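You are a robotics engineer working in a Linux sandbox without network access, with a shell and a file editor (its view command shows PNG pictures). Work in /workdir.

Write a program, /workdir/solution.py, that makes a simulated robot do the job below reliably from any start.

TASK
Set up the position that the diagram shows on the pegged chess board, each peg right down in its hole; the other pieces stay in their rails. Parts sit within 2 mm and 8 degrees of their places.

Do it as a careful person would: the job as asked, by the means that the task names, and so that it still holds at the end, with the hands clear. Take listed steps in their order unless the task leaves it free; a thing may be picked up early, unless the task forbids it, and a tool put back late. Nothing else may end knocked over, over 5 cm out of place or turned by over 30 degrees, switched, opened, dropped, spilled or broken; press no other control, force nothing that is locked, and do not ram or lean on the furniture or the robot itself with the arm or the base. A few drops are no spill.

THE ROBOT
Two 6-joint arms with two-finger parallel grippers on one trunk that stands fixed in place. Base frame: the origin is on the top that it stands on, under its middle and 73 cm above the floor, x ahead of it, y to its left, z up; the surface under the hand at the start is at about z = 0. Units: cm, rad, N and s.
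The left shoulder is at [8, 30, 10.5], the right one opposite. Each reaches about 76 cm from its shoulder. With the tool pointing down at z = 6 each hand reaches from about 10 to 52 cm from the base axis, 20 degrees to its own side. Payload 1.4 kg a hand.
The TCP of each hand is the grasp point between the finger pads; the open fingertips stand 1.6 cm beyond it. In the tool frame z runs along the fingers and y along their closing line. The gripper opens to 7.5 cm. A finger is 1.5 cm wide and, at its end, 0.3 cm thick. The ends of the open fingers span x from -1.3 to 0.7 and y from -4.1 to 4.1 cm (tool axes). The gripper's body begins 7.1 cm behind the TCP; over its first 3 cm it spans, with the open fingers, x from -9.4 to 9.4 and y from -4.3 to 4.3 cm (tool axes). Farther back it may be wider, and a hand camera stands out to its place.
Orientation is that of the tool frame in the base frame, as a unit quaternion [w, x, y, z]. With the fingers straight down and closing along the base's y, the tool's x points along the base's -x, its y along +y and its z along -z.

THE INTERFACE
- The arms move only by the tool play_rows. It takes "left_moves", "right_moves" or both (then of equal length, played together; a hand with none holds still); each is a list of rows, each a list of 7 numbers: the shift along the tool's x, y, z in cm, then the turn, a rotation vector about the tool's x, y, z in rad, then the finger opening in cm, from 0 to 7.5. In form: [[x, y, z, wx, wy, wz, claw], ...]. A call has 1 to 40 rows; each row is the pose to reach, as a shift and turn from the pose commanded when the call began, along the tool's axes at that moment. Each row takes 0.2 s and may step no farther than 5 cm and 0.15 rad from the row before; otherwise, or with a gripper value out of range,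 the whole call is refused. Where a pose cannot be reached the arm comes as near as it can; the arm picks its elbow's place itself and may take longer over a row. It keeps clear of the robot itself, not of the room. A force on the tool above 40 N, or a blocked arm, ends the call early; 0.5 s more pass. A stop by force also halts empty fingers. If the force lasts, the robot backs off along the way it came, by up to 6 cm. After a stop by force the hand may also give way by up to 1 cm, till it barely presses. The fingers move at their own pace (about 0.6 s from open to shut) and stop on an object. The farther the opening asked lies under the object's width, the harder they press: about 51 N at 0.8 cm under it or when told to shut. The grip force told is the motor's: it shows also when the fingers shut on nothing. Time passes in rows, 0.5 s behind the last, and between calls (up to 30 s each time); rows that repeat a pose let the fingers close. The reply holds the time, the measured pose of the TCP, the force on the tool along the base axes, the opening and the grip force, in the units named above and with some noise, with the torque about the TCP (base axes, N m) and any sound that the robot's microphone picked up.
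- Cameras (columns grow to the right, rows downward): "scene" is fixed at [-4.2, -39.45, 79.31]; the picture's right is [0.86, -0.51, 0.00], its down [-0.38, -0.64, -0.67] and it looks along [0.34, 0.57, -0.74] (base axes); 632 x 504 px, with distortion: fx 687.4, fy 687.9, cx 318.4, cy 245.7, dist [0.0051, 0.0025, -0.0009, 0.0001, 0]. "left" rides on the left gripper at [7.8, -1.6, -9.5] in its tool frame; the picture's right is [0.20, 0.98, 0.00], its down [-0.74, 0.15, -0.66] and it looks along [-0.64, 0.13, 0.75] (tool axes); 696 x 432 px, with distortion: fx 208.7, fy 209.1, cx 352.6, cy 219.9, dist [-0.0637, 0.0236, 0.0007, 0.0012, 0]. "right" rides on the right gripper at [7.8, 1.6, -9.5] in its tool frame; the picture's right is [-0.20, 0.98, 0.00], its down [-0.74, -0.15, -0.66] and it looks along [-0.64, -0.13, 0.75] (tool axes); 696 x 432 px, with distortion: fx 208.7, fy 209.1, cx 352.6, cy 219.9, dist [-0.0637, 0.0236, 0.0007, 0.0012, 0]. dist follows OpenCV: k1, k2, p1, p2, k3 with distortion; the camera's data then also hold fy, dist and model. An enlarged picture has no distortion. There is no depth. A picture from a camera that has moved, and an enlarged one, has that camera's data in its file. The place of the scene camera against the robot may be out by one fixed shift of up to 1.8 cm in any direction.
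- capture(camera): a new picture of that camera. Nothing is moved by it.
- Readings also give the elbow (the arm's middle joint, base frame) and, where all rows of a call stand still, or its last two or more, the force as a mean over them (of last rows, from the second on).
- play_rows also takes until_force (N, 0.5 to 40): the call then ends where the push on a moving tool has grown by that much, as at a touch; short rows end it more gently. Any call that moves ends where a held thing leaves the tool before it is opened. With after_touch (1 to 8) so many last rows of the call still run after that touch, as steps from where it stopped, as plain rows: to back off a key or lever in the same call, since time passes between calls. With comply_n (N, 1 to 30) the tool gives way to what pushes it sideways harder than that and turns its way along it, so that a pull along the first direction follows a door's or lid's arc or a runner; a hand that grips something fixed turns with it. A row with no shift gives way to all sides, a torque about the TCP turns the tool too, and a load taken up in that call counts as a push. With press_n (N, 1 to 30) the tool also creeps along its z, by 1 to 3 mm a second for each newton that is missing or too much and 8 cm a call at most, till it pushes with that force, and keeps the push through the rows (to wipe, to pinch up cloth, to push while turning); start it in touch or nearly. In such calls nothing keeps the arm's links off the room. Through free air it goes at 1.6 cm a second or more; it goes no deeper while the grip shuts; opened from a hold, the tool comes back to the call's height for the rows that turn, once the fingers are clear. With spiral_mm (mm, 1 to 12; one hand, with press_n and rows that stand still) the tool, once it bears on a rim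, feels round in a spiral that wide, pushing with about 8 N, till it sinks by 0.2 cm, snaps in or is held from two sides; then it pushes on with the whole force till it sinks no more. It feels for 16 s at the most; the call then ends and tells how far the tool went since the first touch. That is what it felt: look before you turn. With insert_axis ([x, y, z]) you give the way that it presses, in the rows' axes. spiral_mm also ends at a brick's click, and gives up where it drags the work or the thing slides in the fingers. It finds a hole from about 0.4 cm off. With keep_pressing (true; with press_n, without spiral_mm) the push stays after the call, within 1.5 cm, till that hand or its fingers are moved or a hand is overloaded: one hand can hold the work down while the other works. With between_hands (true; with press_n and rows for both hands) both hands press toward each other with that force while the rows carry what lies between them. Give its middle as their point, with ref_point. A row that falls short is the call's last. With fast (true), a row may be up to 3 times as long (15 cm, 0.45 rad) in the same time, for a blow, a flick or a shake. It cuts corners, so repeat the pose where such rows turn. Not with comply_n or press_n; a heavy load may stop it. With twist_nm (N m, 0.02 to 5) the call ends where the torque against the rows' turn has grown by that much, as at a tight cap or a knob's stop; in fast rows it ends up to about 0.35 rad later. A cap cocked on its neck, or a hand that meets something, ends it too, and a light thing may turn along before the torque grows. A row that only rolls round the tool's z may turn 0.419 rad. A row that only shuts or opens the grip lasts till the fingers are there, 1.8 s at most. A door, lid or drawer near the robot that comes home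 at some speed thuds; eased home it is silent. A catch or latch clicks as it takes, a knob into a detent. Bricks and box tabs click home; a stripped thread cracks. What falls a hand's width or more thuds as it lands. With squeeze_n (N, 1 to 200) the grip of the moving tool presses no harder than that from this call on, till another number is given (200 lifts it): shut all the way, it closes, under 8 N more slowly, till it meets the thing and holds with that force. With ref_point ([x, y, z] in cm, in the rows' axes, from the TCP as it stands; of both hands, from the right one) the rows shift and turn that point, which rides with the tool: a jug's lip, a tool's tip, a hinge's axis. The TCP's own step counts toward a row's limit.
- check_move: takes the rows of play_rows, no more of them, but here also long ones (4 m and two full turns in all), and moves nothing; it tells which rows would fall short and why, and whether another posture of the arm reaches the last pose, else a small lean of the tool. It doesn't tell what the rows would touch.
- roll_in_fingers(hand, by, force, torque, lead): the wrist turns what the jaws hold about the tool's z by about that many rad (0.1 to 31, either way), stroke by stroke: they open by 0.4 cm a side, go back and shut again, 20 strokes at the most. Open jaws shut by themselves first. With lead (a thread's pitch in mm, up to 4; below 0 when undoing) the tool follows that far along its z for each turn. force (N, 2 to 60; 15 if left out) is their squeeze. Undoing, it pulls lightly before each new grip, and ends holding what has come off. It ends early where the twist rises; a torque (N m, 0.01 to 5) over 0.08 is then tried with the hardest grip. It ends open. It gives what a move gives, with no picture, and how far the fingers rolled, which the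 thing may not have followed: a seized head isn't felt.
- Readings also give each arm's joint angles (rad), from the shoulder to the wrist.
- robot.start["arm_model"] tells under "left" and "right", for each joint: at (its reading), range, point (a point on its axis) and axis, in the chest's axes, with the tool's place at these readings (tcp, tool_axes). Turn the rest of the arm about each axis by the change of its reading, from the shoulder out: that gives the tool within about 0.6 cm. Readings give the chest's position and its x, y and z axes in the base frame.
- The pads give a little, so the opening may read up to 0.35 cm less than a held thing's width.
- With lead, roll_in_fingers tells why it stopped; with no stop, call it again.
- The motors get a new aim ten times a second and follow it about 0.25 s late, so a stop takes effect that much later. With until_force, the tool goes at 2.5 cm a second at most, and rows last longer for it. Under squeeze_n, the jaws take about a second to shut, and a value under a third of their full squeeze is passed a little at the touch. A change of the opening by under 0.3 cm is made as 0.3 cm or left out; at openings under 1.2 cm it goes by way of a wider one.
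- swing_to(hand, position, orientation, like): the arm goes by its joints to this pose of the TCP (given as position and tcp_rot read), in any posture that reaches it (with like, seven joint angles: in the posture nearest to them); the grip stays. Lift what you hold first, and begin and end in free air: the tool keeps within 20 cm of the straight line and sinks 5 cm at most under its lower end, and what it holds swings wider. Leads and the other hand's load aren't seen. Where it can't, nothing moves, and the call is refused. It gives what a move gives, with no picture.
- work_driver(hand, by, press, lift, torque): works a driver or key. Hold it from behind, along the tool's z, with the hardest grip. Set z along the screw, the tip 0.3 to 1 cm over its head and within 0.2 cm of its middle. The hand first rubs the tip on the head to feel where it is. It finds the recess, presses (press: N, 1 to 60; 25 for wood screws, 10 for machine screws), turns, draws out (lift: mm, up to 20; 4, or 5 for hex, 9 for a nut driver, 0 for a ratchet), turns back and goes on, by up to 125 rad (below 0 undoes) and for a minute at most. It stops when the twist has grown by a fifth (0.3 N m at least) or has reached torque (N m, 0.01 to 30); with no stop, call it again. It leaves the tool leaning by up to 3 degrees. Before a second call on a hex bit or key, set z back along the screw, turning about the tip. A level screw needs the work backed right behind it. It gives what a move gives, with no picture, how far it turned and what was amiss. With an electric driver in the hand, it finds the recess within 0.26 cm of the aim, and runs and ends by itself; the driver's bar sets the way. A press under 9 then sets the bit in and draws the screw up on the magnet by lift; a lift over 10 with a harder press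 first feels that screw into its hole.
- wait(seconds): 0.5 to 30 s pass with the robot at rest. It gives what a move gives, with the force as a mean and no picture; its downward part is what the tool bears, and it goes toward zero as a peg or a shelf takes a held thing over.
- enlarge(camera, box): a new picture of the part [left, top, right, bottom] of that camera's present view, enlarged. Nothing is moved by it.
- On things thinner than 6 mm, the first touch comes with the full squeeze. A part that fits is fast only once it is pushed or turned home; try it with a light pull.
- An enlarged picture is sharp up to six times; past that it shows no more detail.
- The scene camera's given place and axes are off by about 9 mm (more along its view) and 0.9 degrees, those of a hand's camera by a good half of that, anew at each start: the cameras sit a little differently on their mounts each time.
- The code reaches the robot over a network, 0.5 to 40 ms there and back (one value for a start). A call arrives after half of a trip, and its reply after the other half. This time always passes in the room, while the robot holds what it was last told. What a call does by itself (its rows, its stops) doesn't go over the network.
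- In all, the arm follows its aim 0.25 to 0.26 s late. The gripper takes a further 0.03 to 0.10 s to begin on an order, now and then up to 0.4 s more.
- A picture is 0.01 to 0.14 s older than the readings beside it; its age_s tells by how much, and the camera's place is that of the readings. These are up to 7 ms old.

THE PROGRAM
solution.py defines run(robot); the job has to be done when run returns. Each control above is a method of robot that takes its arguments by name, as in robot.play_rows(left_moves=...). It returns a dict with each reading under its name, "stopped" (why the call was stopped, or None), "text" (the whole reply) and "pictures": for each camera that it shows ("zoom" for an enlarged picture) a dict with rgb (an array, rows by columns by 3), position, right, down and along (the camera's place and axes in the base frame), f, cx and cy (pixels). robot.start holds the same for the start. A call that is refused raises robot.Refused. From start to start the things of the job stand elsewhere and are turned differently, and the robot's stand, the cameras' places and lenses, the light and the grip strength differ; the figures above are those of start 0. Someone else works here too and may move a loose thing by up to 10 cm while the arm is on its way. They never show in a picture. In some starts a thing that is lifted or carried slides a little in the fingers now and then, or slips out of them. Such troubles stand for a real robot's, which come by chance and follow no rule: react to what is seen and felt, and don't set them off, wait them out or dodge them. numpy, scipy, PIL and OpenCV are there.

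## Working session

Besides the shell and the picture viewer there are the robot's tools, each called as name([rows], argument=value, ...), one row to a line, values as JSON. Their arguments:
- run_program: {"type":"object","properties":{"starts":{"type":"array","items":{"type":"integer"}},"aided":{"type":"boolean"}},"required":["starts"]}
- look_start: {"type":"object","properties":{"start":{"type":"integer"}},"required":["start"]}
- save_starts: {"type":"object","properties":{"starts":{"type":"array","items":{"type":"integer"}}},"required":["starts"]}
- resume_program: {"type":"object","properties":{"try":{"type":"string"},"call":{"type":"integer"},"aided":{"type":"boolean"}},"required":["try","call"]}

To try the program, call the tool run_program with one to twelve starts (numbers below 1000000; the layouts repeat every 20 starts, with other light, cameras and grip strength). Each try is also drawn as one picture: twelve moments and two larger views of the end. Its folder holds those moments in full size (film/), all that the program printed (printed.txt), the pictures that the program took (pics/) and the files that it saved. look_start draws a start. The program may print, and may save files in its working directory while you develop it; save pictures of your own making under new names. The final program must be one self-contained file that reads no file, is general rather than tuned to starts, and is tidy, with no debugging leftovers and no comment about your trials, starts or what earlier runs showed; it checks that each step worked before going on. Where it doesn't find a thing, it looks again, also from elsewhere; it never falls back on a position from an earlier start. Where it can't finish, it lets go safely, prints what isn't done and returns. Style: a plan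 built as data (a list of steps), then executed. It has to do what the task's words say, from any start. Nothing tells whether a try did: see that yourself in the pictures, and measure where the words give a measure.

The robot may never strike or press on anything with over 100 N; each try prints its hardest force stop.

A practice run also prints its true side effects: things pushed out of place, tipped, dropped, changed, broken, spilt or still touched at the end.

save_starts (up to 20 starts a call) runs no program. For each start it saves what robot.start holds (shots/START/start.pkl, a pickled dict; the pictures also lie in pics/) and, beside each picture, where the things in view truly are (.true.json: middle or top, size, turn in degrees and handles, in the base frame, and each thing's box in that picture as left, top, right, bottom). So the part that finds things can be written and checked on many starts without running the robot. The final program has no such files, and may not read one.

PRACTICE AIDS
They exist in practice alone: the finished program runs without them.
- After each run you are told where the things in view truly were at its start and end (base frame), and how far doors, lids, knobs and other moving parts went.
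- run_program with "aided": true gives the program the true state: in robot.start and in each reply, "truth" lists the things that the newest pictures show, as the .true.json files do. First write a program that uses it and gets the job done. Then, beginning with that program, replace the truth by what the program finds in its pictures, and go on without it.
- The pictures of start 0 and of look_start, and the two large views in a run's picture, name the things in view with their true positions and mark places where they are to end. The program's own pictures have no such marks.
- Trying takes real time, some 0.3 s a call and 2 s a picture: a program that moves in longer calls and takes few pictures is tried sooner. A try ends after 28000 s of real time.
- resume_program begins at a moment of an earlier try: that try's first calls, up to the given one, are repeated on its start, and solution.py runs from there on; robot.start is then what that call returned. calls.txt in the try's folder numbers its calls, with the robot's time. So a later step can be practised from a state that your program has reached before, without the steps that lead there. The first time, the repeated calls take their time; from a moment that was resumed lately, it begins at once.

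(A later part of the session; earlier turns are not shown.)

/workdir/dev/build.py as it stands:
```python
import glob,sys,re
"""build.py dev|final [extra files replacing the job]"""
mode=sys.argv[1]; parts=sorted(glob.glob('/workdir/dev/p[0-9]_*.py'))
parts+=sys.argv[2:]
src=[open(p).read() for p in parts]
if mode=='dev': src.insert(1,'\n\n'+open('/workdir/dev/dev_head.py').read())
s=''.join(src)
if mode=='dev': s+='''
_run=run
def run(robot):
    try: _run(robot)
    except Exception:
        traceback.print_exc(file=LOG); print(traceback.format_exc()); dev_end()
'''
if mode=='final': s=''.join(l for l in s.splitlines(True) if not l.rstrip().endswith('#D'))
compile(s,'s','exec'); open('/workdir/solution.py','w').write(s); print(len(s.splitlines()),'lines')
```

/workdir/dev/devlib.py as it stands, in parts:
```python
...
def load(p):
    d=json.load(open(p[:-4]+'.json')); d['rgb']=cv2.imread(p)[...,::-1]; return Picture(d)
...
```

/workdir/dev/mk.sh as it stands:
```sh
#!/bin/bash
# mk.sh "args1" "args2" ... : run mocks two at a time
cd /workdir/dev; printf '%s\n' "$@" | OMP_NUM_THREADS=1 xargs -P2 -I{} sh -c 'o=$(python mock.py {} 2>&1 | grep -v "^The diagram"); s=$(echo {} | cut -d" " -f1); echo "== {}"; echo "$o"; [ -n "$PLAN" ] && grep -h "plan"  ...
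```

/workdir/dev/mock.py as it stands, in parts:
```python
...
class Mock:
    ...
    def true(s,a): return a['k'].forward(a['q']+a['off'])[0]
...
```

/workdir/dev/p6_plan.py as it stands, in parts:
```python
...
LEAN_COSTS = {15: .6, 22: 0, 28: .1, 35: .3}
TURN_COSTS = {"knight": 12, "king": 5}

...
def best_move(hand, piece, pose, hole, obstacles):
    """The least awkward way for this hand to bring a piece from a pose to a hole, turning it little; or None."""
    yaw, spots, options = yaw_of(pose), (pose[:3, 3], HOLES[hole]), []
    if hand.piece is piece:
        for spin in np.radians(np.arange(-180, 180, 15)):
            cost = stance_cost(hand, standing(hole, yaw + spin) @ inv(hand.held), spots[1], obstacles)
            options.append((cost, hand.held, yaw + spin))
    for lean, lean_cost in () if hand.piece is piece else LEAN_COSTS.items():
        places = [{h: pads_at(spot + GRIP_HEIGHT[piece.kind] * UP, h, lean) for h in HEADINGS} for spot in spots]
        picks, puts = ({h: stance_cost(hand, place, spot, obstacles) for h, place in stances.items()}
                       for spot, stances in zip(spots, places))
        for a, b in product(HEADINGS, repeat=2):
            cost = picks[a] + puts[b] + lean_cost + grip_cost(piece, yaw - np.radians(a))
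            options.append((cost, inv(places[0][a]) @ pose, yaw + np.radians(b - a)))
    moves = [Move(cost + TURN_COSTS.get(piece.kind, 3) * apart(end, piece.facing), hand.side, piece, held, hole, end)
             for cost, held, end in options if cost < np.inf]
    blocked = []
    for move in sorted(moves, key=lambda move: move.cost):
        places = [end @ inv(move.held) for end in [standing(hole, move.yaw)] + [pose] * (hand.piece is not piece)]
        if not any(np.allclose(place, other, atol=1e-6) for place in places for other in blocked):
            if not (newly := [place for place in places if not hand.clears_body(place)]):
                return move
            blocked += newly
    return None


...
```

run_program(starts=[200,203,204,207,212,201,208,213,215,211,214,219])

```text
start 200: the program ran to its end; ended at 322 s after 318 calls; force stops 0; side effects: none; picture: runs/023_start200/film.png
truly, at the start (base frame, cm): pegged chess board middle [31.7, 10.0, 2.1], turned -90.0 degrees; pegged white rook middle [20.2, 29.1, 4.5], turned -90.0 degrees; pegged white pawn middle [29.4, 29.1, 4.2], turned -90.0 degrees; pegged white king middle [34.0, 31.9, 5.6], turned -90.0 degrees; pegged white knight middle [43.2, 31.8, 4.8], turned -90.0 degrees; pegged black bishop middle [20.2, -11.9, 4.9], turned 90.0 degrees; pegged black king middle [29.4, -11.9, 5.6], turned 90.0 degrees; pegged black pawn middle [38.6, -11.9, 4.2], turned 90.0 degrees; pegged white bishop middle [38.6, 29.1, 4.9], turned -90.0 degrees; peg rail middle [31.7, 30.5, 2.0], turned -90.0 degrees; pegged white queen middle [24.8, 31.9, 5.1], turned -90.0 degrees; pegged black queen middle [43.2, -9.1, 5.1], turned 90.0 degrees; pegged black knight middle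 [34.0, -9.0, 4.8], turned 90.0 degrees; peg rail middle [31.7, -10.5, 2.0], turned -90.0 degrees; chess project board middle [32.2, 10.0, 0.5], turned -90.0 degrees; pegged black rook middle [24.8, -9.1, 4.5], turned 90.0 degrees
truly, at the end (base frame, cm): pegged chess board middle [31.7, 10.0, 2.1], turned -90.0 degrees; pegged white rook middle [21.2, 11.5, 4.7], turned -90.0 degrees; pegged white pawn middle [27.2, 17.5, 4.4], turned -90.0 degrees; pegged white king middle [24.2, 2.5, 5.8], turned -89.0 degrees; pegged white knight middle [30.2, 5.4, 5.0], turned -90.0 degrees; pegged black bishop middle [36.2, 8.5, 5.1], turned 105.0 degrees; pegged black king middle [39.2, 14.5, 5.8], turned 90.0 degrees; pegged black pawn middle [36.2, 2.5, 4.4], turned 91.0 degrees; pegged white queen middle [24.8, 31.9, 5.1], turned -90.0 degrees; pegged white bishop middle [38.6, 29.1, 4.9], turned -90.0 degrees; peg rail middle [31.7, 30.5, 2.0], turned -90.0 degrees; pegged black knight middle [34.0, -9.0, 4.8], turned 90.0 degrees; peg rail middle [31.7, -10.5, 2.0], turned -90.0 degrees; pegged black rook middle [24.8, -9.1, 4.5], turned 90.0 degrees; pegged black queen middle [43.2, -9.1, 5.1], turned 90.0 degrees; chess project board middle [32.2, 10.0, 0.5], turned -90.0 degrees
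The diagram shows: white pawn b3, black king c7, white rook d1, black bishop e6, white knight f4, white king g2, black pawn g6
The position is set up.

start 203: the program ran to its end; ended at 319 s after 320 calls; force stops 0; side effects: none; picture: runs/023_start203/film.png
truly, at the start (base frame, cm): pegged chess board middle [31.7, 10.0, 2.1], turned -90.0 degrees; pegged white rook middle [20.2, 29.1, 4.5], turned -90.0 degrees; pegged white pawn middle [29.4, 29.1, 4.2], turned -90.0 degrees; pegged white king middle [34.0, 31.9, 5.6], turned -90.0 degrees; pegged white knight middle [43.2, 31.8, 4.8], turned -90.0 degrees; pegged black bishop middle [20.2, -11.9, 4.9], turned 90.0 degrees; pegged black king middle [29.4, -11.9, 5.6], turned 90.0 degrees; pegged black pawn middle [38.6, -11.9, 4.2], turned 90.0 degrees; pegged white bishop middle [38.6, 29.1, 4.9], turned -90.0 degrees; peg rail middle [31.7, 30.5, 2.0], turned -90.0 degrees; pegged white queen middle [24.8, 31.9, 5.1], turned -90.0 degrees; pegged black queen middle [43.2, -9.1, 5.1], turned 90.0 degrees; pegged black knight middle [34.0, -9.0, 4.8], turned 90.0 degrees; peg rail middle [31.7, -10.5, 2.0], turned -90.0 degrees; chess project board middle [32.2, 10.0, 0.5], turned -90.0 degrees; pegged black rook middle [24.8, -9.1, 4.5], turned 90.0 degrees
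truly, at the end (base frame, cm): pegged chess board middle [31.7, 10.0, 2.1], turned -90.0 degrees; pegged white rook middle [21.2, 11.5, 4.7], turned -87.0 degrees; pegged white pawn middle [27.2, 17.5, 4.4], turned -90.0 degrees; pegged white king middle [24.2, 2.5, 5.8], turned -90.0 degrees; pegged white knight middle [30.2, 5.4, 5.0], turned -90.0 degrees; pegged black bishop middle [36.2, 8.5, 5.1], turned 92.0 degrees; pegged black king middle [39.2, 14.5, 5.8], turned 88.0 degrees; pegged black pawn middle [36.2, 2.5, 4.4], turned 90.0 degrees; pegged white queen middle [24.8, 31.9, 5.1], turned -90.0 degrees; pegged white bishop middle [38.6, 29.1, 4.9], turned -90.0 degrees; peg rail middle [31.7, 30.5, 2.0], turned -90.0 degrees; pegged black knight middle [34.0, -9.0, 4.8], turned 90.0 degrees; peg rail middle [31.7, -10.5, 2.0], turned -90.0 degrees; pegged black rook middle [24.8, -9.1, 4.5], turned 90.0 degrees; pegged black queen middle [43.2, -9.1, 5.1], turned 90.0 degrees; chess project board middle [32.2, 10.0, 0.5], turned -90.0 degrees
The diagram shows: white pawn b3, black king c7, white rook d1, black bishop e6, white knight f4, white king g2, black pawn g6
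The position is set up.

start 204: the program ran to its end; ended at 296 s after 297 calls; force stops 0; side effects: none; picture: runs/023_start204/film.png
truly, at the start (base frame, cm): pegged chess board middle [31.7, -5.0, 2.1], turned -90.0 degrees; pegged white rook middle [20.2, 14.1, 4.5], turned -90.0 degrees; pegged white pawn middle [29.4, 14.1, 4.2], turned -90.0 degrees; pegged white king middle [34.0, 16.9, 5.6], turned -90.0 degrees; pegged white knight middle [43.2, 16.8, 4.8], turned -90.0 degrees; pegged black bishop middle [20.2, -26.9, 4.9], turned 90.0 degrees; pegged black king middle [29.4, -26.9, 5.6], turned 90.0 degrees; pegged black pawn middle [38.6, -26.9, 4.2], turned 90.0 degrees; pegged black queen middle [43.2, -24.1, 5.1], turned 90.0 degrees; pegged black knight middle [34.0, -24.0, 4.8], turned 90.0 degrees; peg rail middle [31.7, -25.5, 2.0], turned -90.0 degrees; pegged white bishop middle [38.6, 14.1, 4.9], turned -90.0 degrees; pegged black rook middle [24.8, -24.1, 4.5], turned 90.0 degrees; peg rail middle [31.7, 15.5, 2.0], turned -90.0 degrees; pegged white queen middle [24.8, 16.9, 5.1], turned -90.0 degrees; chess project board middle [32.2, -5.0, 0.5], turned -90.0 degrees
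truly, at the end (base frame, cm): pegged chess board middle [31.7, -5.0, 2.1], turned -90.0 degrees; pegged white rook middle [21.2, -3.5, 4.7], turned -90.0 degrees; pegged white pawn middle [27.2, 2.5, 4.4], turned -90.0 degrees; pegged white king middle [24.2, -12.5, 5.8], turned -91.0 degrees; pegged white knight middle [30.2, -9.6, 5.0], turned -90.0 degrees; pegged black bishop middle [36.2, -6.5, 5.1], turned 90.0 degrees; pegged black king middle [39.2, -0.5, 5.8], turned 90.0 degrees; pegged black pawn middle [36.2, -12.5, 4.4], turned 89.0 degrees; pegged black knight middle [34.0, -24.0, 4.8], turned 90.0 degrees; peg rail middle [31.7, -25.5, 2.0], turned -90.0 degrees; pegged black rook middle [24.8, -24.1, 4.5], turned 90.0 degrees; pegged black queen middle [43.2, -24.1, 5.1], turned 90.0 degrees; pegged white queen middle [24.8, 16.9, 5.1], turned -90.0 degrees; peg rail middle [31.7, 15.5, 2.0], turned -90.0 degrees; pegged white bishop middle [38.6, 14.1, 4.9], turned -90.0 degrees; chess project board middle [32.2, -5.0, 0.5], turned -90.0 degrees
The diagram shows: white pawn b3, black king c7, white rook d1, black bishop e6, white knight f4, white king g2, black pawn g6
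The position is set up.

start 207: the program ran to its end; ended at 313 s after 318 calls; force stops 0; side effects: none; picture: runs/023_start207/film.png
truly, at the start (base frame, cm): pegged chess board middle [31.7, -5.0, 2.1], turned -90.0 degrees; pegged white rook middle [20.2, 14.1, 4.5], turned -90.0 degrees; pegged white pawn middle [29.4, 14.1, 4.2], turned -90.0 degrees; pegged white king middle [34.0, 16.9, 5.6], turned -90.0 degrees; pegged white knight middle [43.2, 16.8, 4.8], turned -90.0 degrees; pegged black bishop middle [20.2, -26.9, 4.9], turned 90.0 degrees; pegged black king middle [29.4, -26.9, 5.6], turned 90.0 degrees; pegged black pawn middle [38.6, -26.9, 4.2], turned 90.0 degrees; pegged black queen middle [43.2, -24.1, 5.1], turned 90.0 degrees; pegged black knight middle [34.0, -24.0, 4.8], turned 90.0 degrees; peg rail middle [31.7, -25.5, 2.0], turned -90.0 degrees; pegged white bishop middle [38.6, 14.1, 4.9], turned -90.0 degrees; pegged black rook middle [24.8, -24.1, 4.5], turned 90.0 degrees; peg rail middle [31.7, 15.5, 2.0], turned -90.0 degrees; chess project board middle [32.2, -5.0, 0.5], turned -90.0 degrees; chess diagram middle [59.5, -7.1, 13.3], turned -90.0 degrees
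truly, at the end (base frame, cm): pegged chess board middle [31.7, -5.0, 2.1], turned -90.0 degrees; pegged white rook middle [21.2, -3.5, 4.7], turned -89.0 degrees; pegged white pawn middle [27.2, 2.5, 4.4], turned -90.0 degrees; pegged white king middle [24.2, -12.5, 5.8], turned -91.0 degrees; pegged white knight middle [30.2, -9.6, 5.0], turned -92.0 degrees; pegged black bishop middle [36.2, -6.5, 5.1], turned 90.0 degrees; pegged black king middle [39.2, -0.5, 5.8], turned 90.0 degrees; pegged black pawn middle [36.2, -12.5, 4.4], turned 90.0 degrees; pegged black knight middle [34.0, -24.0, 4.8], turned 90.0 degrees; peg rail middle [31.7, -25.5, 2.0], turned -90.0 degrees; pegged black rook middle [24.8, -24.1, 4.5], turned 90.0 degrees; pegged black queen middle [43.2, -24.1, 5.1], turned 90.0 degrees; pegged white queen middle [24.8, 16.9, 5.1], turned -90.0 degrees; peg rail middle [31.7, 15.5, 2.0], turned -90.0 degrees; pegged white bishop middle [38.6, 14.1, 4.9], turned -90.0 degrees; chess project board middle [32.2, -5.0, 0.5], turned -90.0 degrees
The diagram shows: white pawn b3, black king c7, white rook d1, black bishop e6, white knight f4, white king g2, black pawn g6
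The position is set up.

start 212: the program ran to its end; ended at 401 s after 412 calls; force stops 0; side effects: none; picture: runs/023_start212/film.png
truly, at the start (base frame, cm): pegged chess board middle [36.7, -10.0, 2.1], turned -90.0 degrees; pegged white rook middle [25.2, 9.1, 4.5], turned -90.0 degrees; pegged white pawn middle [34.4, 9.1, 4.2], turned -90.0 degrees; pegged white king middle [39.0, 11.9, 5.6], turned -90.0 degrees; pegged white knight middle [48.2, 11.8, 4.8], turned -90.0 degrees; pegged black bishop middle [25.2, -31.9, 4.9], turned 90.0 degrees; pegged black king middle [34.4, -31.9, 5.6], turned 90.0 degrees; pegged black pawn middle [43.6, -31.9, 4.2], turned 90.0 degrees; pegged black knight middle [39.0, -29.0, 4.8], turned 90.0 degrees; peg rail middle [36.7, -30.5, 2.0], turned -90.0 degrees; pegged black queen middle [48.2, -29.1, 5.1], turned 90.0 degrees; pegged black rook middle [29.8, -29.1, 4.5], turned 90.0 degrees; pegged white queen middle [29.8, 11.9, 5.1], turned -90.0 degrees; peg rail middle [36.7, 10.5, 2.0], turned -90.0 degrees; pegged white bishop middle [43.6, 9.1, 4.9], turned -90.0 degrees; chess project board middle [37.2, -10.0, 0.5], turned -90.0 degrees
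truly, at the end (base frame, cm): pegged chess board middle [36.7, -10.0, 2.1], turned -90.0 degrees; pegged white rook middle [26.2, -8.5, 4.7], turned -89.0 degrees; pegged white pawn middle [32.2, -2.5, 4.4], turned -91.0 degrees; pegged white king middle [29.2, -17.5, 5.8], turned -91.0 degrees; pegged white knight middle [35.2, -14.6, 5.0], turned -90.0 degrees; pegged black bishop middle [41.2, -11.5, 5.1], turned 90.0 degrees; pegged black king middle [44.2, -5.5, 5.8], turned 91.0 degrees; pegged black pawn middle [41.2, -17.5, 4.4], turned 89.0 degrees; pegged black rook middle [29.8, -29.1, 4.5], turned 90.0 degrees; pegged black knight middle [39.0, -29.0, 4.8], turned 90.0 degrees; peg rail middle [36.7, -30.5, 2.0], turned -90.0 degrees; pegged black queen middle [48.2, -29.1, 5.1], turned 90.0 degrees; pegged white queen middle [29.8, 11.9, 5.1], turned -90.0 degrees; peg rail middle [36.7, 10.5, 2.0], turned -90.0 degrees; pegged white bishop middle [43.6, 9.1, 4.9], turned -90.0 degrees; chess project board middle [37.2, -10.0, 0.5], turned -90.0 degrees
The diagram shows: white pawn b3, black king c7, white rook d1, black bishop e6, white knight f4, white king g2, black pawn g6
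The position is set up.

start 201: the program ran to its end; ended at 317 s after 320 calls; force stops 0; side effects: none; picture: runs/023_start201/film.png
truly, at the start (base frame, cm): pegged chess board middle [36.7, -5.0, 2.1], turned -90.0 degrees; pegged white rook middle [25.2, 14.1, 4.5], turned -90.0 degrees; pegged white pawn middle [34.4, 14.1, 4.2], turned -90.0 degrees; pegged white king middle [39.0, 16.9, 5.6], turned -90.0 degrees; pegged white knight middle [48.2, 16.8, 4.8], turned -90.0 degrees; pegged black bishop middle [25.2, -26.9, 4.9], turned 90.0 degrees; pegged black king middle [34.4, -26.9, 5.6], turned 90.0 degrees; pegged black pawn middle [43.6, -26.9, 4.2], turned 90.0 degrees; pegged black knight middle [39.0, -24.0, 4.8], turned 90.0 degrees; peg rail middle [36.7, -25.5, 2.0], turned -90.0 degrees; pegged black queen middle [48.2, -24.1, 5.1], turned 90.0 degrees; pegged black rook middle [29.8, -24.1, 4.5], turned 90.0 degrees; peg rail middle [36.7, 15.5, 2.0], turned -90.0 degrees; pegged white queen middle [29.8, 16.9, 5.1], turned -90.0 degrees; pegged white bishop middle [43.6, 14.1, 4.9], turned -90.0 degrees; chess project board middle [37.2, -5.0, 0.5], turned -90.0 degrees
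truly, at the end (base frame, cm): pegged chess board middle [36.7, -5.0, 2.1], turned -90.0 degrees; pegged white rook middle [26.2, -3.5, 4.7], turned -90.0 degrees; pegged white pawn middle [32.2, 2.5, 4.4], turned -90.0 degrees; pegged white king middle [29.2, -12.5, 5.8], turned -90.0 degrees; pegged white knight middle [35.2, -9.6, 5.0], turned -89.0 degrees; pegged black bishop middle [41.2, -6.5, 5.1], turned 90.0 degrees; pegged black king middle [44.2, -0.5, 5.8], turned 91.0 degrees; pegged black pawn middle [41.2, -12.5, 4.4], turned 90.0 degrees; pegged black rook middle [29.8, -24.1, 4.5], turned 90.0 degrees; pegged black knight middle [39.0, -24.0, 4.8], turned 90.0 degrees; peg rail middle [36.7, -25.5, 2.0], turned -90.0 degrees; pegged black queen middle [48.2, -24.1, 5.1], turned 90.0 degrees; pegged white queen middle [29.8, 16.9, 5.1], turned -90.0 degrees; peg rail middle [36.7, 15.5, 2.0], turned -90.0 degrees; pegged white bishop middle [43.6, 14.1, 4.9], turned -90.0 degrees; chess project board middle [37.2, -5.0, 0.5], turned -90.0 degrees
The diagram shows: white pawn b3, black king c7, white rook d1, black bishop e6, white knight f4, white king g2, black pawn g6
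The position is set up.

start 208: the program ran to its end; ended at 295 s after 293 calls; force stops 0; side effects: none; picture: runs/023_start208/film.png
truly, at the start (base frame, cm): pegged chess board middle [36.7, 5.0, 2.1], turned -90.0 degrees; pegged white rook middle [25.2, 24.1, 4.5], turned -90.0 degrees; pegged white pawn middle [34.4, 24.1, 4.2], turned -90.0 degrees; pegged white king middle [39.0, 26.9, 5.6], turned -90.0 degrees; pegged white knight middle [48.2, 26.8, 4.8], turned -90.0 degrees; pegged black bishop middle [25.2, -16.9, 4.9], turned 90.0 degrees; pegged black king middle [34.4, -16.9, 5.6], turned 90.0 degrees; pegged black pawn middle [43.6, -16.9, 4.2], turned 90.0 degrees; pegged white bishop middle [43.6, 24.1, 4.9], turned -90.0 degrees; peg rail middle [36.7, 25.5, 2.0], turned -90.0 degrees; pegged white queen middle [29.8, 26.9, 5.1], turned -90.0 degrees; pegged black knight middle [39.0, -14.0, 4.8], turned 90.0 degrees; peg rail middle [36.7, -15.5, 2.0], turned -90.0 degrees; pegged black queen middle [48.2, -14.1, 5.1], turned 90.0 degrees; pegged black rook middle [29.8, -14.1, 4.5], turned 90.0 degrees; chess project board middle [37.2, 5.0, 0.5], turned -90.0 degrees
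truly, at the end (base frame, cm): pegged chess board middle [36.7, 5.0, 2.1], turned -90.0 degrees; pegged white rook middle [26.2, 6.5, 4.7], turned -90.0 degrees; pegged white pawn middle [32.2, 12.5, 4.4], turned -90.0 degrees; pegged white king middle [29.2, -2.5, 5.8], turned -89.0 degrees; pegged white knight middle [35.2, 0.4, 5.0], turned -90.0 degrees; pegged black bishop middle [41.2, 3.5, 5.1], turned 90.0 degrees; pegged black king middle [44.2, 9.5, 5.8], turned 89.0 degrees; pegged black pawn middle [41.2, -2.5, 4.4], turned 90.0 degrees; pegged white queen middle [29.8, 26.9, 5.1], turned -90.0 degrees; peg rail middle [36.7, 25.5, 2.0], turned -90.0 degrees; pegged white bishop middle [43.6, 24.1, 4.9], turned -90.0 degrees; pegged black rook middle [29.8, -14.1, 4.5], turned 90.0 degrees; pegged black knight middle [39.0, -14.0, 4.8], turned 90.0 degrees; peg rail middle [36.7, -15.5, 2.0], turned -90.0 degrees; pegged black queen middle [48.2, -14.1, 5.1], turned 90.0 degrees; chess project board middle [37.2, 5.0, 0.5], turned -90.0 degrees
The diagram shows: white pawn b3, black king c7, white rook d1, black bishop e6, white knight f4, white king g2, black pawn g6
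The position is set up.

start 213: the program ran to its end; ended at 327 s after 338 calls; force stops 0; side effects: none; picture: runs/023_start213/film.png
truly, at the start (base frame, cm): pegged chess board middle [36.7, 5.0, 2.1], turned -90.0 degrees; pegged white rook middle [25.2, 24.1, 4.5], turned -90.0 degrees; pegged white pawn middle [34.4, 24.1, 4.2], turned -90.0 degrees; pegged white king middle [39.0, 26.9, 5.6], turned -90.0 degrees; pegged white knight middle [48.2, 26.8, 4.8], turned -90.0 degrees; pegged black bishop middle [25.2, -16.9, 4.9], turned 90.0 degrees; pegged black king middle [34.4, -16.9, 5.6], turned 90.0 degrees; pegged black pawn middle [43.6, -16.9, 4.2], turned 90.0 degrees; pegged white bishop middle [43.6, 24.1, 4.9], turned -90.0 degrees; peg rail middle [36.7, 25.5, 2.0], turned -90.0 degrees; pegged white queen middle [29.8, 26.9, 5.1], turned -90.0 degrees; pegged black knight middle [39.0, -14.0, 4.8], turned 90.0 degrees; peg rail middle [36.7, -15.5, 2.0], turned -90.0 degrees; pegged black queen middle [48.2, -14.1, 5.1], turned 90.0 degrees; pegged black rook middle [29.8, -14.1, 4.5], turned 90.0 degrees; chess project board middle [37.2, 5.0, 0.5], turned -90.0 degrees
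truly, at the end (base frame, cm): pegged chess board middle [36.7, 5.0, 2.1], turned -90.0 degrees; pegged white rook middle [26.2, 6.5, 4.7], turned -89.0 degrees; pegged white pawn middle [32.2, 12.5, 4.4], turned -90.0 degrees; pegged white king middle [29.2, -2.5, 5.8], turned -90.0 degrees; pegged white knight middle [35.2, 0.4, 5.0], turned -90.0 degrees; pegged black bishop middle [41.2, 3.5, 5.1], turned 89.0 degrees; pegged black king middle [44.2, 9.5, 5.8], turned 91.0 degrees; pegged black pawn middle [41.2, -2.5, 4.4], turned 90.0 degrees; pegged white queen middle [29.8, 26.8, 5.1], turned -90.0 degrees; peg rail middle [36.7, 25.5, 2.0], turned -90.0 degrees; pegged white bishop middle [43.6, 24.1, 4.9], turned -90.0 degrees; pegged black rook middle [29.8, -14.1, 4.5], turned 90.0 degrees; pegged black knight middle [39.0, -14.0, 4.8], turned 90.0 degrees; peg rail middle [36.7, -15.5, 2.0], turned -90.0 degrees; pegged black queen middle [48.2, -14.1, 5.1], turned 90.0 degrees; chess project board middle [37.2, 5.0, 0.5], turned -90.0 degrees
The diagram shows: white pawn b3, black king c7, white rook d1, black bishop e6, white knight f4, white king g2, black pawn g6
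The position is set up.

start 215: the program ran to its end; ended at 313 s after 306 calls; force stops 0; side effects: none; picture: runs/023_start215/film.png
truly, at the start (base frame, cm): pegged chess board middle [36.7, 5.0, 2.1], turned -90.0 degrees; pegged white rook middle [25.2, 24.1, 4.5], turned -90.0 degrees; pegged white pawn middle [34.4, 24.1, 4.2], turned -90.0 degrees; pegged white king middle [39.0, 26.9, 5.6], turned -90.0 degrees; pegged white knight middle [48.2, 26.8, 4.8], turned -90.0 degrees; pegged black bishop middle [25.2, -16.9, 4.9], turned 90.0 degrees; pegged black king middle [34.4, -16.9, 5.6], turned 90.0 degrees; pegged black pawn middle [43.6, -16.9, 4.2], turned 90.0 degrees; pegged white bishop middle [43.6, 24.1, 4.9], turned -90.0 degrees; peg rail middle [36.7, 25.5, 2.0], turned -90.0 degrees; pegged white queen middle [29.8, 26.9, 5.1], turned -90.0 degrees; pegged black knight middle [39.0, -14.0, 4.8], turned 90.0 degrees; peg rail middle [36.7, -15.5, 2.0], turned -90.0 degrees; pegged black queen middle [48.2, -14.1, 5.1], turned 90.0 degrees; pegged black rook middle [29.8, -14.1, 4.5], turned 90.0 degrees; chess project board middle [37.2, 5.0, 0.5], turned -90.0 degrees
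truly, at the end (base frame, cm): pegged chess board middle [36.7, 5.0, 2.1], turned -90.0 degrees; pegged white rook middle [26.2, 6.5, 4.7], turned -90.0 degrees; pegged white pawn middle [32.2, 12.5, 4.4], turned -90.0 degrees; pegged white king middle [29.2, -2.5, 5.8], turned -90.0 degrees; pegged white knight middle [35.2, 0.4, 5.0], turned -90.0 degrees; pegged black bishop middle [41.2, 3.5, 5.1], turned 90.0 degrees; pegged black king middle [44.2, 9.5, 5.8], turned 90.0 degrees; pegged black pawn middle [41.2, -2.5, 4.4], turned 90.0 degrees; pegged white queen middle [29.8, 26.9, 5.1], turned -90.0 degrees; peg rail middle [36.7, 25.5, 2.0], turned -90.0 degrees; pegged white bishop middle [43.6, 24.1, 4.9], turned -90.0 degrees; pegged black rook middle [29.8, -14.1, 4.5], turned 90.0 degrees; pegged black knight middle [39.0, -14.0, 4.8], turned 90.0 degrees; peg rail middle [36.7, -15.5, 2.0], turned -90.0 degrees; pegged black queen middle [48.2, -14.1, 5.1], turned 90.0 degrees; chess project board middle [37.2, 5.0, 0.5], turned -90.0 degrees
The diagram shows: white pawn b3, black king c7, white rook d1, black bishop e6, white knight f4, white king g2, black pawn g6
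The position is set up.

start 211: the program ran to its end; ended at 327 s after 335 calls; force stops 0; side effects: none; picture: runs/023_start211/film.png
truly, at the start (base frame, cm): pegged chess board middle [36.7, 0.0, 2.1], turned -90.0 degrees; pegged white rook middle [25.2, 19.1, 4.5], turned -90.0 degrees; pegged white pawn middle [34.4, 19.1, 4.2], turned -90.0 degrees; pegged white king middle [39.0, 21.9, 5.6], turned -90.0 degrees; pegged white knight middle [48.2, 21.8, 4.8], turned -90.0 degrees; pegged black bishop middle [25.2, -21.9, 4.9], turned 90.0 degrees; pegged black king middle [34.4, -21.9, 5.6], turned 90.0 degrees; pegged black pawn middle [43.6, -21.9, 4.2], turned 90.0 degrees; pegged black knight middle [39.0, -19.0, 4.8], turned 90.0 degrees; pegged white bishop middle [43.6, 19.1, 4.9], turned -90.0 degrees; peg rail middle [36.7, 20.5, 2.0], turned -90.0 degrees; peg rail middle [36.7, -20.5, 2.0], turned -90.0 degrees; pegged white queen middle [29.8, 21.9, 5.1], turned -90.0 degrees; pegged black queen middle [48.2, -19.1, 5.1], turned 90.0 degrees; pegged black rook middle [29.8, -19.1, 4.5], turned 90.0 degrees; chess project board middle [37.2, 0.0, 0.5], turned -90.0 degrees
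truly, at the end (base frame, cm): pegged chess board middle [36.7, 0.0, 2.1], turned -90.0 degrees; pegged white rook middle [26.2, 1.5, 4.7], turned -89.0 degrees; pegged white pawn middle [32.2, 7.5, 4.4], turned -90.0 degrees; pegged white king middle [29.2, -7.5, 5.8], turned -91.0 degrees; pegged white knight middle [35.2, -4.6, 5.0], turned -91.0 degrees; pegged black bishop middle [41.2, -1.5, 5.1], turned 91.0 degrees; pegged black king middle [44.2, 4.5, 5.8], turned 89.0 degrees; pegged black pawn middle [41.2, -7.5, 4.4], turned 90.0 degrees; pegged white queen middle [29.8, 21.9, 5.1], turned -90.0 degrees; pegged black rook middle [29.8, -19.1, 4.5], turned 90.0 degrees; pegged black knight middle [39.0, -19.0, 4.8], turned 90.0 degrees; peg rail middle [36.7, -20.5, 2.0], turned -90.0 degrees; peg rail middle [36.7, 20.5, 2.0], turned -90.0 degrees; pegged white bishop middle [43.6, 19.1, 4.9], turned -90.0 degrees; pegged black queen middle [48.2, -19.1, 5.1], turned 90.0 degrees; chess project board middle [37.2, 0.0, 0.5], turned -90.0 degrees
The diagram shows: white pawn b3, black king c7, white rook d1, black bishop e6, white knight f4, white king g2, black pawn g6
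The position is set up.

start 214: the program ran to its end; ended at 321 s after 327 calls; force stops 0; side effects: none; picture: runs/023_start214/film.png
truly, at the start (base frame, cm): pegged chess board middle [36.7, 0.0, 2.1], turned -90.0 degrees; pegged white rook middle [25.2, 19.1, 4.5], turned -90.0 degrees; pegged white pawn middle [34.4, 19.1, 4.2], turned -90.0 degrees; pegged white king middle [39.0, 21.9, 5.6], turned -90.0 degrees; pegged white knight middle [48.2, 21.8, 4.8], turned -90.0 degrees; pegged black king middle [34.4, -21.9, 5.6], turned 90.0 degrees; pegged black pawn middle [43.6, -21.9, 4.2], turned 90.0 degrees; pegged black knight middle [39.0, -19.0, 4.8], turned 90.0 degrees; pegged white bishop middle [43.6, 19.1, 4.9], turned -90.0 degrees; peg rail middle [36.7, 20.5, 2.0], turned -90.0 degrees; peg rail middle [36.7, -20.5, 2.0], turned -90.0 degrees; pegged white queen middle [29.8, 21.9, 5.1], turned -90.0 degrees; pegged black queen middle [48.2, -19.1, 5.1], turned 90.0 degrees; pegged black rook middle [29.8, -19.1, 4.5], turned 90.0 degrees; chess project board middle [37.2, 0.0, 0.5], turned -90.0 degrees; chess diagram middle [64.5, 0.0, 13.3], turned -90.0 degrees
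truly, at the end (base frame, cm): pegged chess board middle [36.7, 0.0, 2.1], turned -90.0 degrees; pegged white rook middle [26.2, 1.5, 4.7], turned -90.0 degrees; pegged white pawn middle [32.2, 7.5, 4.4], turned -91.0 degrees; pegged white king middle [29.2, -7.5, 5.8], turned -89.0 degrees; pegged white knight middle [35.2, -4.6, 5.0], turned -90.0 degrees; pegged black bishop middle [41.2, -1.5, 5.1], turned 91.0 degrees; pegged black king middle [44.2, 4.5, 5.8], turned 90.0 degrees; pegged black pawn middle [41.2, -7.5, 4.4], turned 90.0 degrees; pegged white queen middle [29.8, 21.9, 5.1], turned -90.0 degrees; pegged black rook middle [29.8, -19.1, 4.5], turned 90.0 degrees; peg rail middle [36.7, 20.5, 2.0], turned -90.0 degrees; pegged black knight middle [39.0, -19.0, 4.8], turned 90.0 degrees; peg rail middle [36.7, -20.5, 2.0], turned -90.0 degrees; pegged white bishop middle [43.6, 19.1, 4.9], turned -90.0 degrees; pegged black queen middle [48.2, -19.1, 5.1], turned 90.0 degrees; chess project board middle [37.2, 0.0, 0.5], turned -90.0 degrees
The diagram shows: white pawn b3, black king c7, white rook d1, black bishop e6, white knight f4, white king g2, black pawn g6
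The position is set up.

start 219: the program ran to its end; ended at 361 s after 352 calls; force stops 0; side effects: none; picture: runs/023_start219/film.png
truly, at the start (base frame, cm): pegged chess board middle [36.7, 0.0, 2.1], turned -90.0 degrees; pegged white rook middle [25.2, 19.1, 4.5], turned -90.0 degrees; pegged white pawn middle [34.4, 19.1, 4.2], turned -90.0 degrees; pegged white king middle [39.0, 21.9, 5.6], turned -90.0 degrees; pegged white knight middle [48.2, 21.8, 4.8], turned -90.0 degrees; pegged black bishop middle [25.2, -21.9, 4.9], turned 90.0 degrees; pegged black king middle [34.4, -21.9, 5.6], turned 90.0 degrees; pegged black pawn middle [43.6, -21.9, 4.2], turned 90.0 degrees; pegged black knight middle [39.0, -19.0, 4.8], turned 90.0 degrees; pegged white bishop middle [43.6, 19.1, 4.9], turned -90.0 degrees; peg rail middle [36.7, 20.5, 2.0], turned -90.0 degrees; peg rail middle [36.7, -20.5, 2.0], turned -90.0 degrees; pegged white queen middle [29.8, 21.9, 5.1], turned -90.0 degrees; pegged black queen middle [48.2, -19.1, 5.1], turned 90.0 degrees; pegged black rook middle [29.8, -19.1, 4.5], turned 90.0 degrees; chess project board middle [37.2, 0.0, 0.5], turned -90.0 degrees
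truly, at the end (base frame, cm): pegged chess board middle [36.7, 0.0, 2.1], turned -90.0 degrees; pegged white rook middle [26.2, 1.5, 4.7], turned -89.0 degrees; pegged white pawn middle [32.2, 7.5, 4.4], turned -90.0 degrees; pegged white king middle [29.2, -7.5, 5.8], turned -89.0 degrees; pegged white knight middle [35.2, -4.6, 5.0], turned -90.0 degrees; pegged black bishop middle [41.2, -1.5, 5.1], turned 90.0 degrees; pegged black king middle [44.2, 4.5, 5.8], turned 88.0 degrees; pegged black pawn middle [41.2, -7.5, 4.4], turned 90.0 degrees; pegged white queen middle [29.8, 21.9, 5.1], turned -90.0 degrees; pegged black rook middle [29.8, -19.1, 4.5], turned 90.0 degrees; pegged black knight middle [39.0, -19.0, 4.8], turned 90.0 degrees; peg rail middle [36.7, -20.5, 2.0], turned -90.0 degrees; peg rail middle [36.7, 20.5, 2.0], turned -90.0 degrees; pegged white bishop middle [43.6, 19.1, 4.9], turned -90.0 degrees; pegged black queen middle [48.2, -19.1, 5.1], turned 90.0 degrees; chess project board middle [37.2, 0.0, 0.5], turned -90.0 degrees
The diagram shows: white pawn b3, black king c7, white rook d1, black bishop e6, white knight f4, white king g2, black pawn g6
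The position is set up.
```

View /workdir/runs/023_start200/film.png

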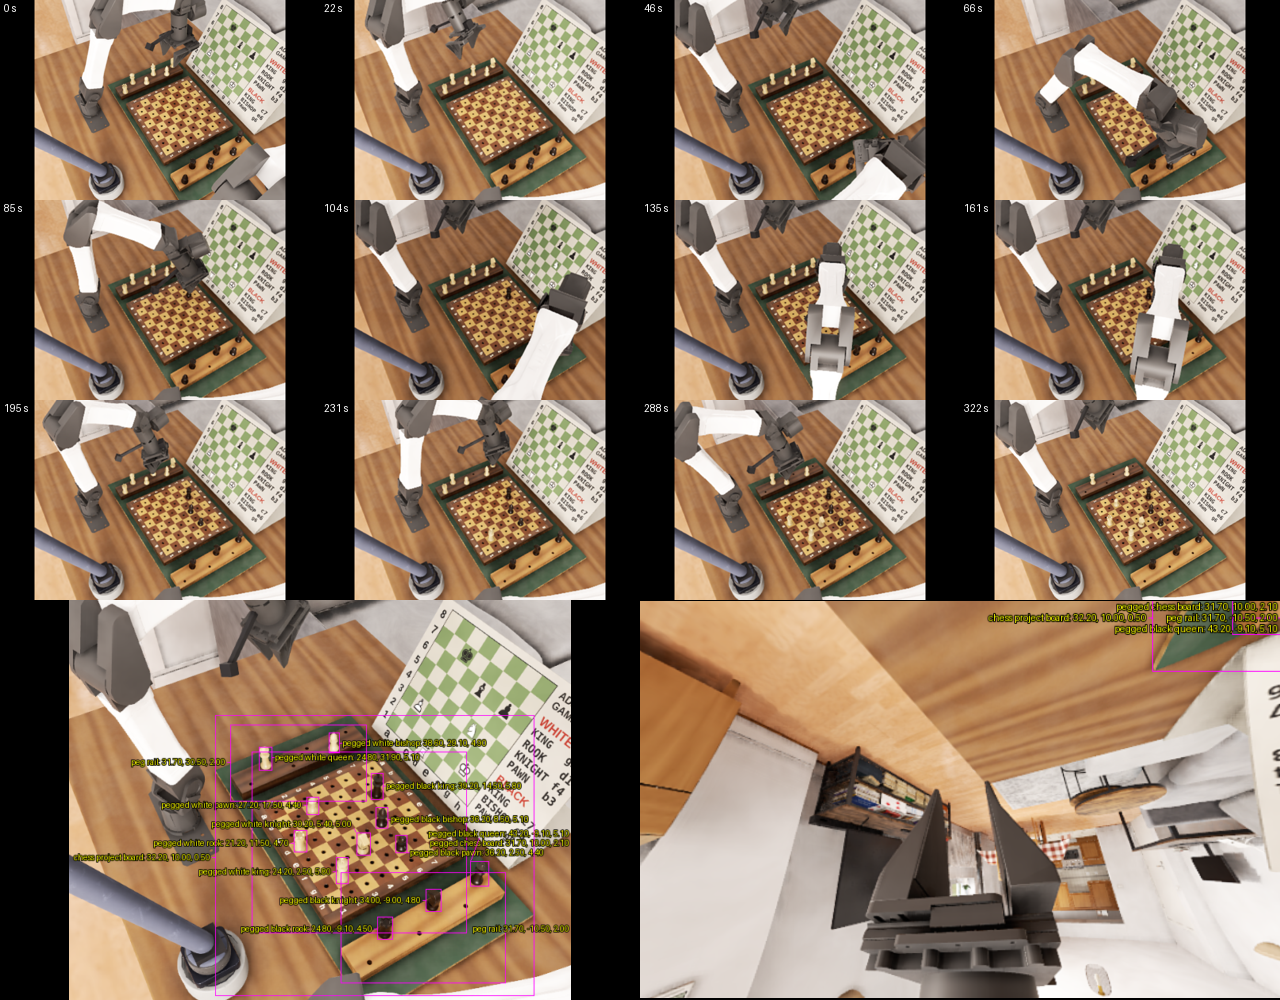

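```bash
cd /workdir && grep -h "^ *[0-9]* plan" runs/022_start1{20,23,32}/log.txt runs/020_start60/log.txt | cut -c1-150; python - <<'E'
import json
d=json.load(open('/workdir/shots/13/pics/000_scene.true.json'))
for t in d['things']:
    if 'queen' in t['name'] or 'bishop' in t['name']: print(t)
print({k:v for k,v in d.items() if k!='things'})
E
sed -n 1,12p runs/023_start200/calls.txt | cut -c1-160
```

```text
   41 plan the black king right c7 cost 4.5 lean 35 [60. 60.]
   41 plan the black bishop right e6 cost 2.6 lean 28 [0. 0.]
   41 plan the black pawn right g6 cost 0.9 lean 22 [45. 45.]
   41 plan the white king left g2 cost 0.4 lean 22 [-30. -30.]
   41 plan the white knight left f4 cost 1.2 lean 22 [-30. -30.]
   41 plan the white rook left d1 cost 1.3 lean 22 [30. 30.]
   41 plan the white pawn left b3 cost 0.6 lean 22 [0. 0.]
   45 plan the black king right c7 cost 2.7 lean 35 [30. 30.]
   45 plan the black bishop right e6 cost 1.5 lean 28 [0. 0.]
   45 plan the black pawn right g6 cost 0.8 lean 22 [45. 45.]
   45 plan the white king left g2 cost 0.4 lean 22 [-30. -30.]
   45 plan the white knight left f4 cost 1.3 lean 22 [-30. -30.]
   45 plan the white rook left d1 cost 1.4 lean 22 [30. 30.]
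   45 plan the white pawn left b3 cost 0.7 lean 22 [0. 0.]
   50 plan the black king right c7 cost 0.6 lean 22 [15. 15.]
   50 plan the black bishop right e6 cost 1.2 lean 15 [15. 15.]
   50 plan the black pawn right g6 cost 1.0 lean 22 [45. 45.]
   50 plan the white king left g2 cost 1.3 lean 35 [-30. -30.]
   50 plan the white knight left f4 cost 2.3 lean 28 [-30. -30.]
   50 plan the white rook left d1 cost 1.4 lean 22 [-120. -120.]
   50 plan the white pawn left b3 cost 0.8 lean 22 [-15. -15.]
   41 plan the black king left c7 cost 1.6 lean 28 [-15. -15.]
   41 plan the black bishop right e6 cost 2.3 lean 22 [15. 30.]
   41 plan the black pawn right g6 cost 0.8 lean 22 [45. 45.]
   41 plan the white king left g2 cost 0.5 lean 22 [-30. -30.]
   41 plan the white knight left f4 cost 1.4 lean 22 [-30. -30.]
   41 plan the white rook left d1 cost 1.5 lean 22 [30. 30.]
   41 plan the white pawn left b3 cost 0.8 lean 22 [0. 0.]
{'name': 'pegged black bishop', 'centre': [25.2, -16.9, 4.9], 'size': [2.1, 2.1, 5.4], 'yaw': 90.0, 'tilt': 0, 'foot_top_z': [2.2, 7.6], 'box': [355, 388, 367, 401]}
{'name': 'pegged white bishop', 'centre': [43.6, 24.1, 4.9], 'size': [2.1, 2.1, 5.4], 'yaw': -90.0, 'tilt': 0, 'foot_top_z': [2.2, 7.6], 'box': [326, 153, 337, 170]}
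{'name': 'pegged white queen', 'centre': [29.8, 26.9, 5.1], 'size': [2.1, 2.1, 5.8], 'yaw': -90.0, 'tilt': 0, 'foot_top_z': [2.2, 8.0], 'box': [257, 171, 270, 190]}
{'name': 'pegged black queen', 'centre': [48.2, -14.1, 5.1], 'size': [2.1, 2.1, 5.8], 'yaw': 90.0, 'tilt': 0, 'foot_top_z': [2.2, 8.0], 'box': [454, 304, 472, 321]}
{'time_s': 0.0}
1 1.6 s play_rows
2 2.3 s swing_to
3 3.8 s play_rows
4 4.5 s swing_to
5 6.9 s play_rows
6 9.6 s play_rows
7 9.6 s capture
8 11.6 s play_rows
9 11.6 s enlarge
10 13.5 s play_rows
11 13.5 s enlarge
12 13.7 s capture
```

```bash
cd /workdir/dev && cmp ../solution.py ../tmp/final_v2.py && cat > /tmp/ed2.py <<'E'
def rep(f,a,b):
    s=open(f).read(); assert s.count(a)==1,(f,a); open(f,'w').write(s.replace(a,b))
rep('p6_plan.py','TURN_COSTS = {"knight": 12, "king": 5}','TURN_COST = 20  # per rad by which a piece ends turned about its upright')
rep('p6_plan.py','TURN_COSTS.get(piece.kind, 3) *','TURN_COST *')
E
python /tmp/ed2.py && grep -n "TURN_COST" p*.py mock.py | cut -c1-170; sed -n 1,40p mock.py | cut -c1-200; python build.py dev; PLAN=1 ./mk.sh "0" "4" "12" "1" "8" "2" 2>&1 | cut -c1-150; python build.py final
```

```text
p6_plan.py:12:TURN_COST = 20  # per rad by which a piece ends turned about its upright
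p6_plan.py:69:    moves = [Move(cost + TURN_COST * apart(end, piece.facing), hand.side, piece, held, hole, end)
"""Crude offline stand-in for the robot: python mock.py START [seed] [key=value ...]"""
import sys,os,pickle,json,time,copy
import numpy as np, cv2
args=sys.argv[1:]; START=int(args[0]); OPT=dict(a.split('=') for a in args[1:] if '=' in a)
os.makedirs(f'/workdir/tmp/mock{START}',exist_ok=True); os.chdir(f'/workdir/tmp/mock{START}')
S={}; exec(compile(open('/workdir/solution.py').read(),'/workdir/solution.py','exec'),S)
globals().update({k:v for k,v in S.items() if not k.startswith('__') and k not in('START','OPT','time')})
rng=np.random.default_rng(int(OPT.get('seed',START)))
P=pickle.load(open('/workdir/tmp/patches.pkl','rb'))
tex=np.zeros((384,384,3),np.float32)
for f in range(8):
    for r in range(8):
        n='abcdefgh'[f]+str(r+1); tex[(7-r)*48:(8-r)*48,f*48:f*48+48]=P[n][1] if n in 'g2 d1 f4 b3 c7 e6 g6'.split() else np.median(P['a1' if (f+r)%2==0 else 'e4'][1],(0,1))
WID=dict(pawn=1.43,rook=1.71,knight=.95,bishop=1.5,queen=1.66,king=1.68)
class Mock:
    class Refused(Exception): pass
    def __init__(s):
        st=pickle.load(open(f'/workdir/shots/{START%20}/start.pkl','rb')); s.start=st; s.t=0; s.n=0; s.pics=0
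        c=[t for t in json.load(open(f'/workdir/shots/{START%20}/pics/000_scene.true.json'))['things'] if t['name']=='pegged chess board'][0]['centre']
        s.board=frame(None,[c[0],c[1],3.3]); s.card=s.board@frame(turn([0,-np.radians(60),0]),[25.5,rng.uniform(-4,7),11])
        s.pieces=[]
        for side,col,ks in (('left','white','rook queen pawn king bishop knight'),('right','black','bishop rook king knight pawn queen')):
            for h,k in zip(RAILS[side],ks.split()): s.pieces.append(dict(col=col,kind=k,pose=s.board@standing(h,-SIDES[side]*np.pi/2)))
        s.A={}
        for side in SIDES:
            k=Kinematics(st,side); st['pictures'][side]['dist']=[0]*5; cam=inv(k.chest@k.tool)@Picture(st['pictures'][side]).pose
            s.A[side]=dict(k=k,q=k.at.copy(),cmd=raised(k.chest@k.tool,.5),off=rng.normal(0,1,6)*[.01,.008,.008,.025,.025,.025],cam=cam,tcam=nudged(cam,rng.normal(0,1,6)*([.005]*3+[.3,.4,.8])),w=7.5,h
        s.lifts=0
    def true(s,a): return a['k'].forward(a['q']+a['off'])[0]
    def force_to(s,a,T):
        q=a['k'].solve(T,a['q']+a['off'],-.1)
        if q is not None: a['q']=q-a['off']
    def reply(s,stopped=None,text=''):
        r=dict(stopped=stopped,text=text,time_s=s.t); s.n+=1
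        for side,a in s.A.items():
            T=a['k'].forward(a['q'])[0]; x,y,z,w=Rotation.from_matrix(T[:3,:3]).as_quat()
            r.update({side+'_position':T[:3,3].round(2).tolist(),side+'_tcp_rot':np.round([w,x,y,z],3).tolist(),side+'_force':[0,0,0],side+'_moment':[0,0,0],side+'_grip_width':a['w'],side+'_gripper_fo
        return r
    def ground(s,p):
        x,y=p[:2]
1472 lines
== 0
The position is set up.
END 0 t 219 calls 303 pics 133 real 63 wrook:d1 wpawn:b3 wking:g2 wknight:f4 bbishop:e6 bking:c7 bpawn:g6
   37 plan the black king right c7 cost 2.4 lean 35 [30. 30.]
   37 plan the black bishop right e6 cost 1.7 lean 22 [15. 15.]
   37 plan the black pawn right g6 cost 0.7 lean 22 [45. 45.]
   37 plan the white king left g2 cost 0.4 lean 22 [-30. -30.]
   37 plan the white knight left f4 cost 0.9 lean 22 [-30. -30.]
   37 plan the white rook left d1 cost 2.4 lean 15 [45. 45.]
   37 plan the white pawn left b3 cost 0.5 lean 22 [0. 0.]
== 4
The position is set up.
END 4 t 215 calls 279 pics 135 real 63 wrook:d1 wpawn:b3 wking:g2 wknight:f4 bbishop:e6 bking:c7 bpawn:g6
   37 plan the black king right c7 cost 0.7 lean 22 [30. 30.]
   37 plan the black bishop right e6 cost 1.6 lean 22 [-30. -30.]
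   37 plan the black pawn right g6 cost 0.9 lean 22 [45. 45.]
   37 plan the white king left g2 cost 0.3 lean 22 [-45. -45.]
   37 plan the white knight left f4 cost 1.2 lean 22 [-30. -30.]
   37 plan the white rook left d1 cost 1.3 lean 22 [-120. -120.]
   37 plan the white pawn left b3 cost 0.8 lean 22 [-15. -15.]
== 12
The position is set up.
END 12 t 214 calls 274 pics 131 real 58 wrook:d1 wpawn:b3 wking:g2 wknight:f4 bbishop:e6 bking:c7 bpawn:g6
   38 plan the black king right c7 cost 0.7 lean 22 [15. 15.]
   38 plan the black bishop right e6 cost 1.8 lean 22 [-30. -30.]
   38 plan the black pawn right g6 cost 1.2 lean 22 [45. 45.]
   38 plan the white king left g2 cost 1.2 lean 35 [-45. -45.]
   38 plan the white knight left f4 cost 2.1 lean 35 [-30. -30.]
   38 plan the white rook left d1 cost 1.4 lean 22 [-120. -120.]
   38 plan the white pawn left b3 cost 0.7 lean 22 [-15. -15.]
== 1
The position is set up.
END 1 t 212 calls 259 pics 131 real 61 wrook:d1 wpawn:b3 wking:g2 wknight:f4 bbishop:e6 bking:c7 bpawn:g6
   38 plan the black king right c7 cost 0.8 lean 22 [30. 30.]
   38 plan the black bishop right e6 cost 0.9 lean 22 [0. 0.]
   38 plan the black pawn right g6 cost 1.1 lean 22 [45. 45.]
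   38 plan the white king left g2 cost 0.3 lean 22 [-45. -45.]
   38 plan the white knight left f4 cost 1.5 lean 28 [-30. -30.]
   38 plan the white rook left d1 cost 1.3 lean 22 [0. 0.]
   38 plan the white pawn left b3 cost 0.7 lean 22 [-15. -15.]
== 8
The position is set up.
END 8 t 212 calls 257 pics 131 real 56 wrook:d1 wpawn:b3 wking:g2 wknight:f4 bbishop:e6 bking:c7 bpawn:g6
   38 plan the black king right c7 cost 2.2 lean 35 [30. 30.]
   38 plan the black bishop right e6 cost 1.3 lean 28 [0. 0.]
   38 plan the black pawn right g6 cost 0.8 lean 22 [45. 45.]
   38 plan the white king left g2 cost 0.4 lean 22 [-45. -45.]
   38 plan the white knight left f4 cost 1.3 lean 22 [-30. -30.]
   38 plan the white rook left d1 cost 1.1 lean 22 [15. 15.]
   38 plan the white pawn left b3 cost 0.7 lean 22 [0. 0.]
== 2
The position is set up.
END 2 t 211 calls 256 pics 131 real 58 wrook:d1 wpawn:b3 wking:g2 wknight:f4 bbishop:e6 bking:c7 bpawn:g6
   37 plan the black king right c7 cost 1.9 lean 28 [30. 30.]
   37 plan the black bishop right e6 cost 1.1 lean 22 [0. 0.]
   37 plan the black pawn right g6 cost 1.1 lean 22 [45. 45.]
   37 plan the white king left g2 cost 0.3 lean 22 [-45. -45.]
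   37 plan the white knight left f4 cost 1.1 lean 22 [-30. -30.]
   37 plan the white rook left d1 cost 1.3 lean 22 [15. 15.]
   37 plan the white pawn left b3 cost 0.7 lean 22 [-15. -15.]
1396 lines
```

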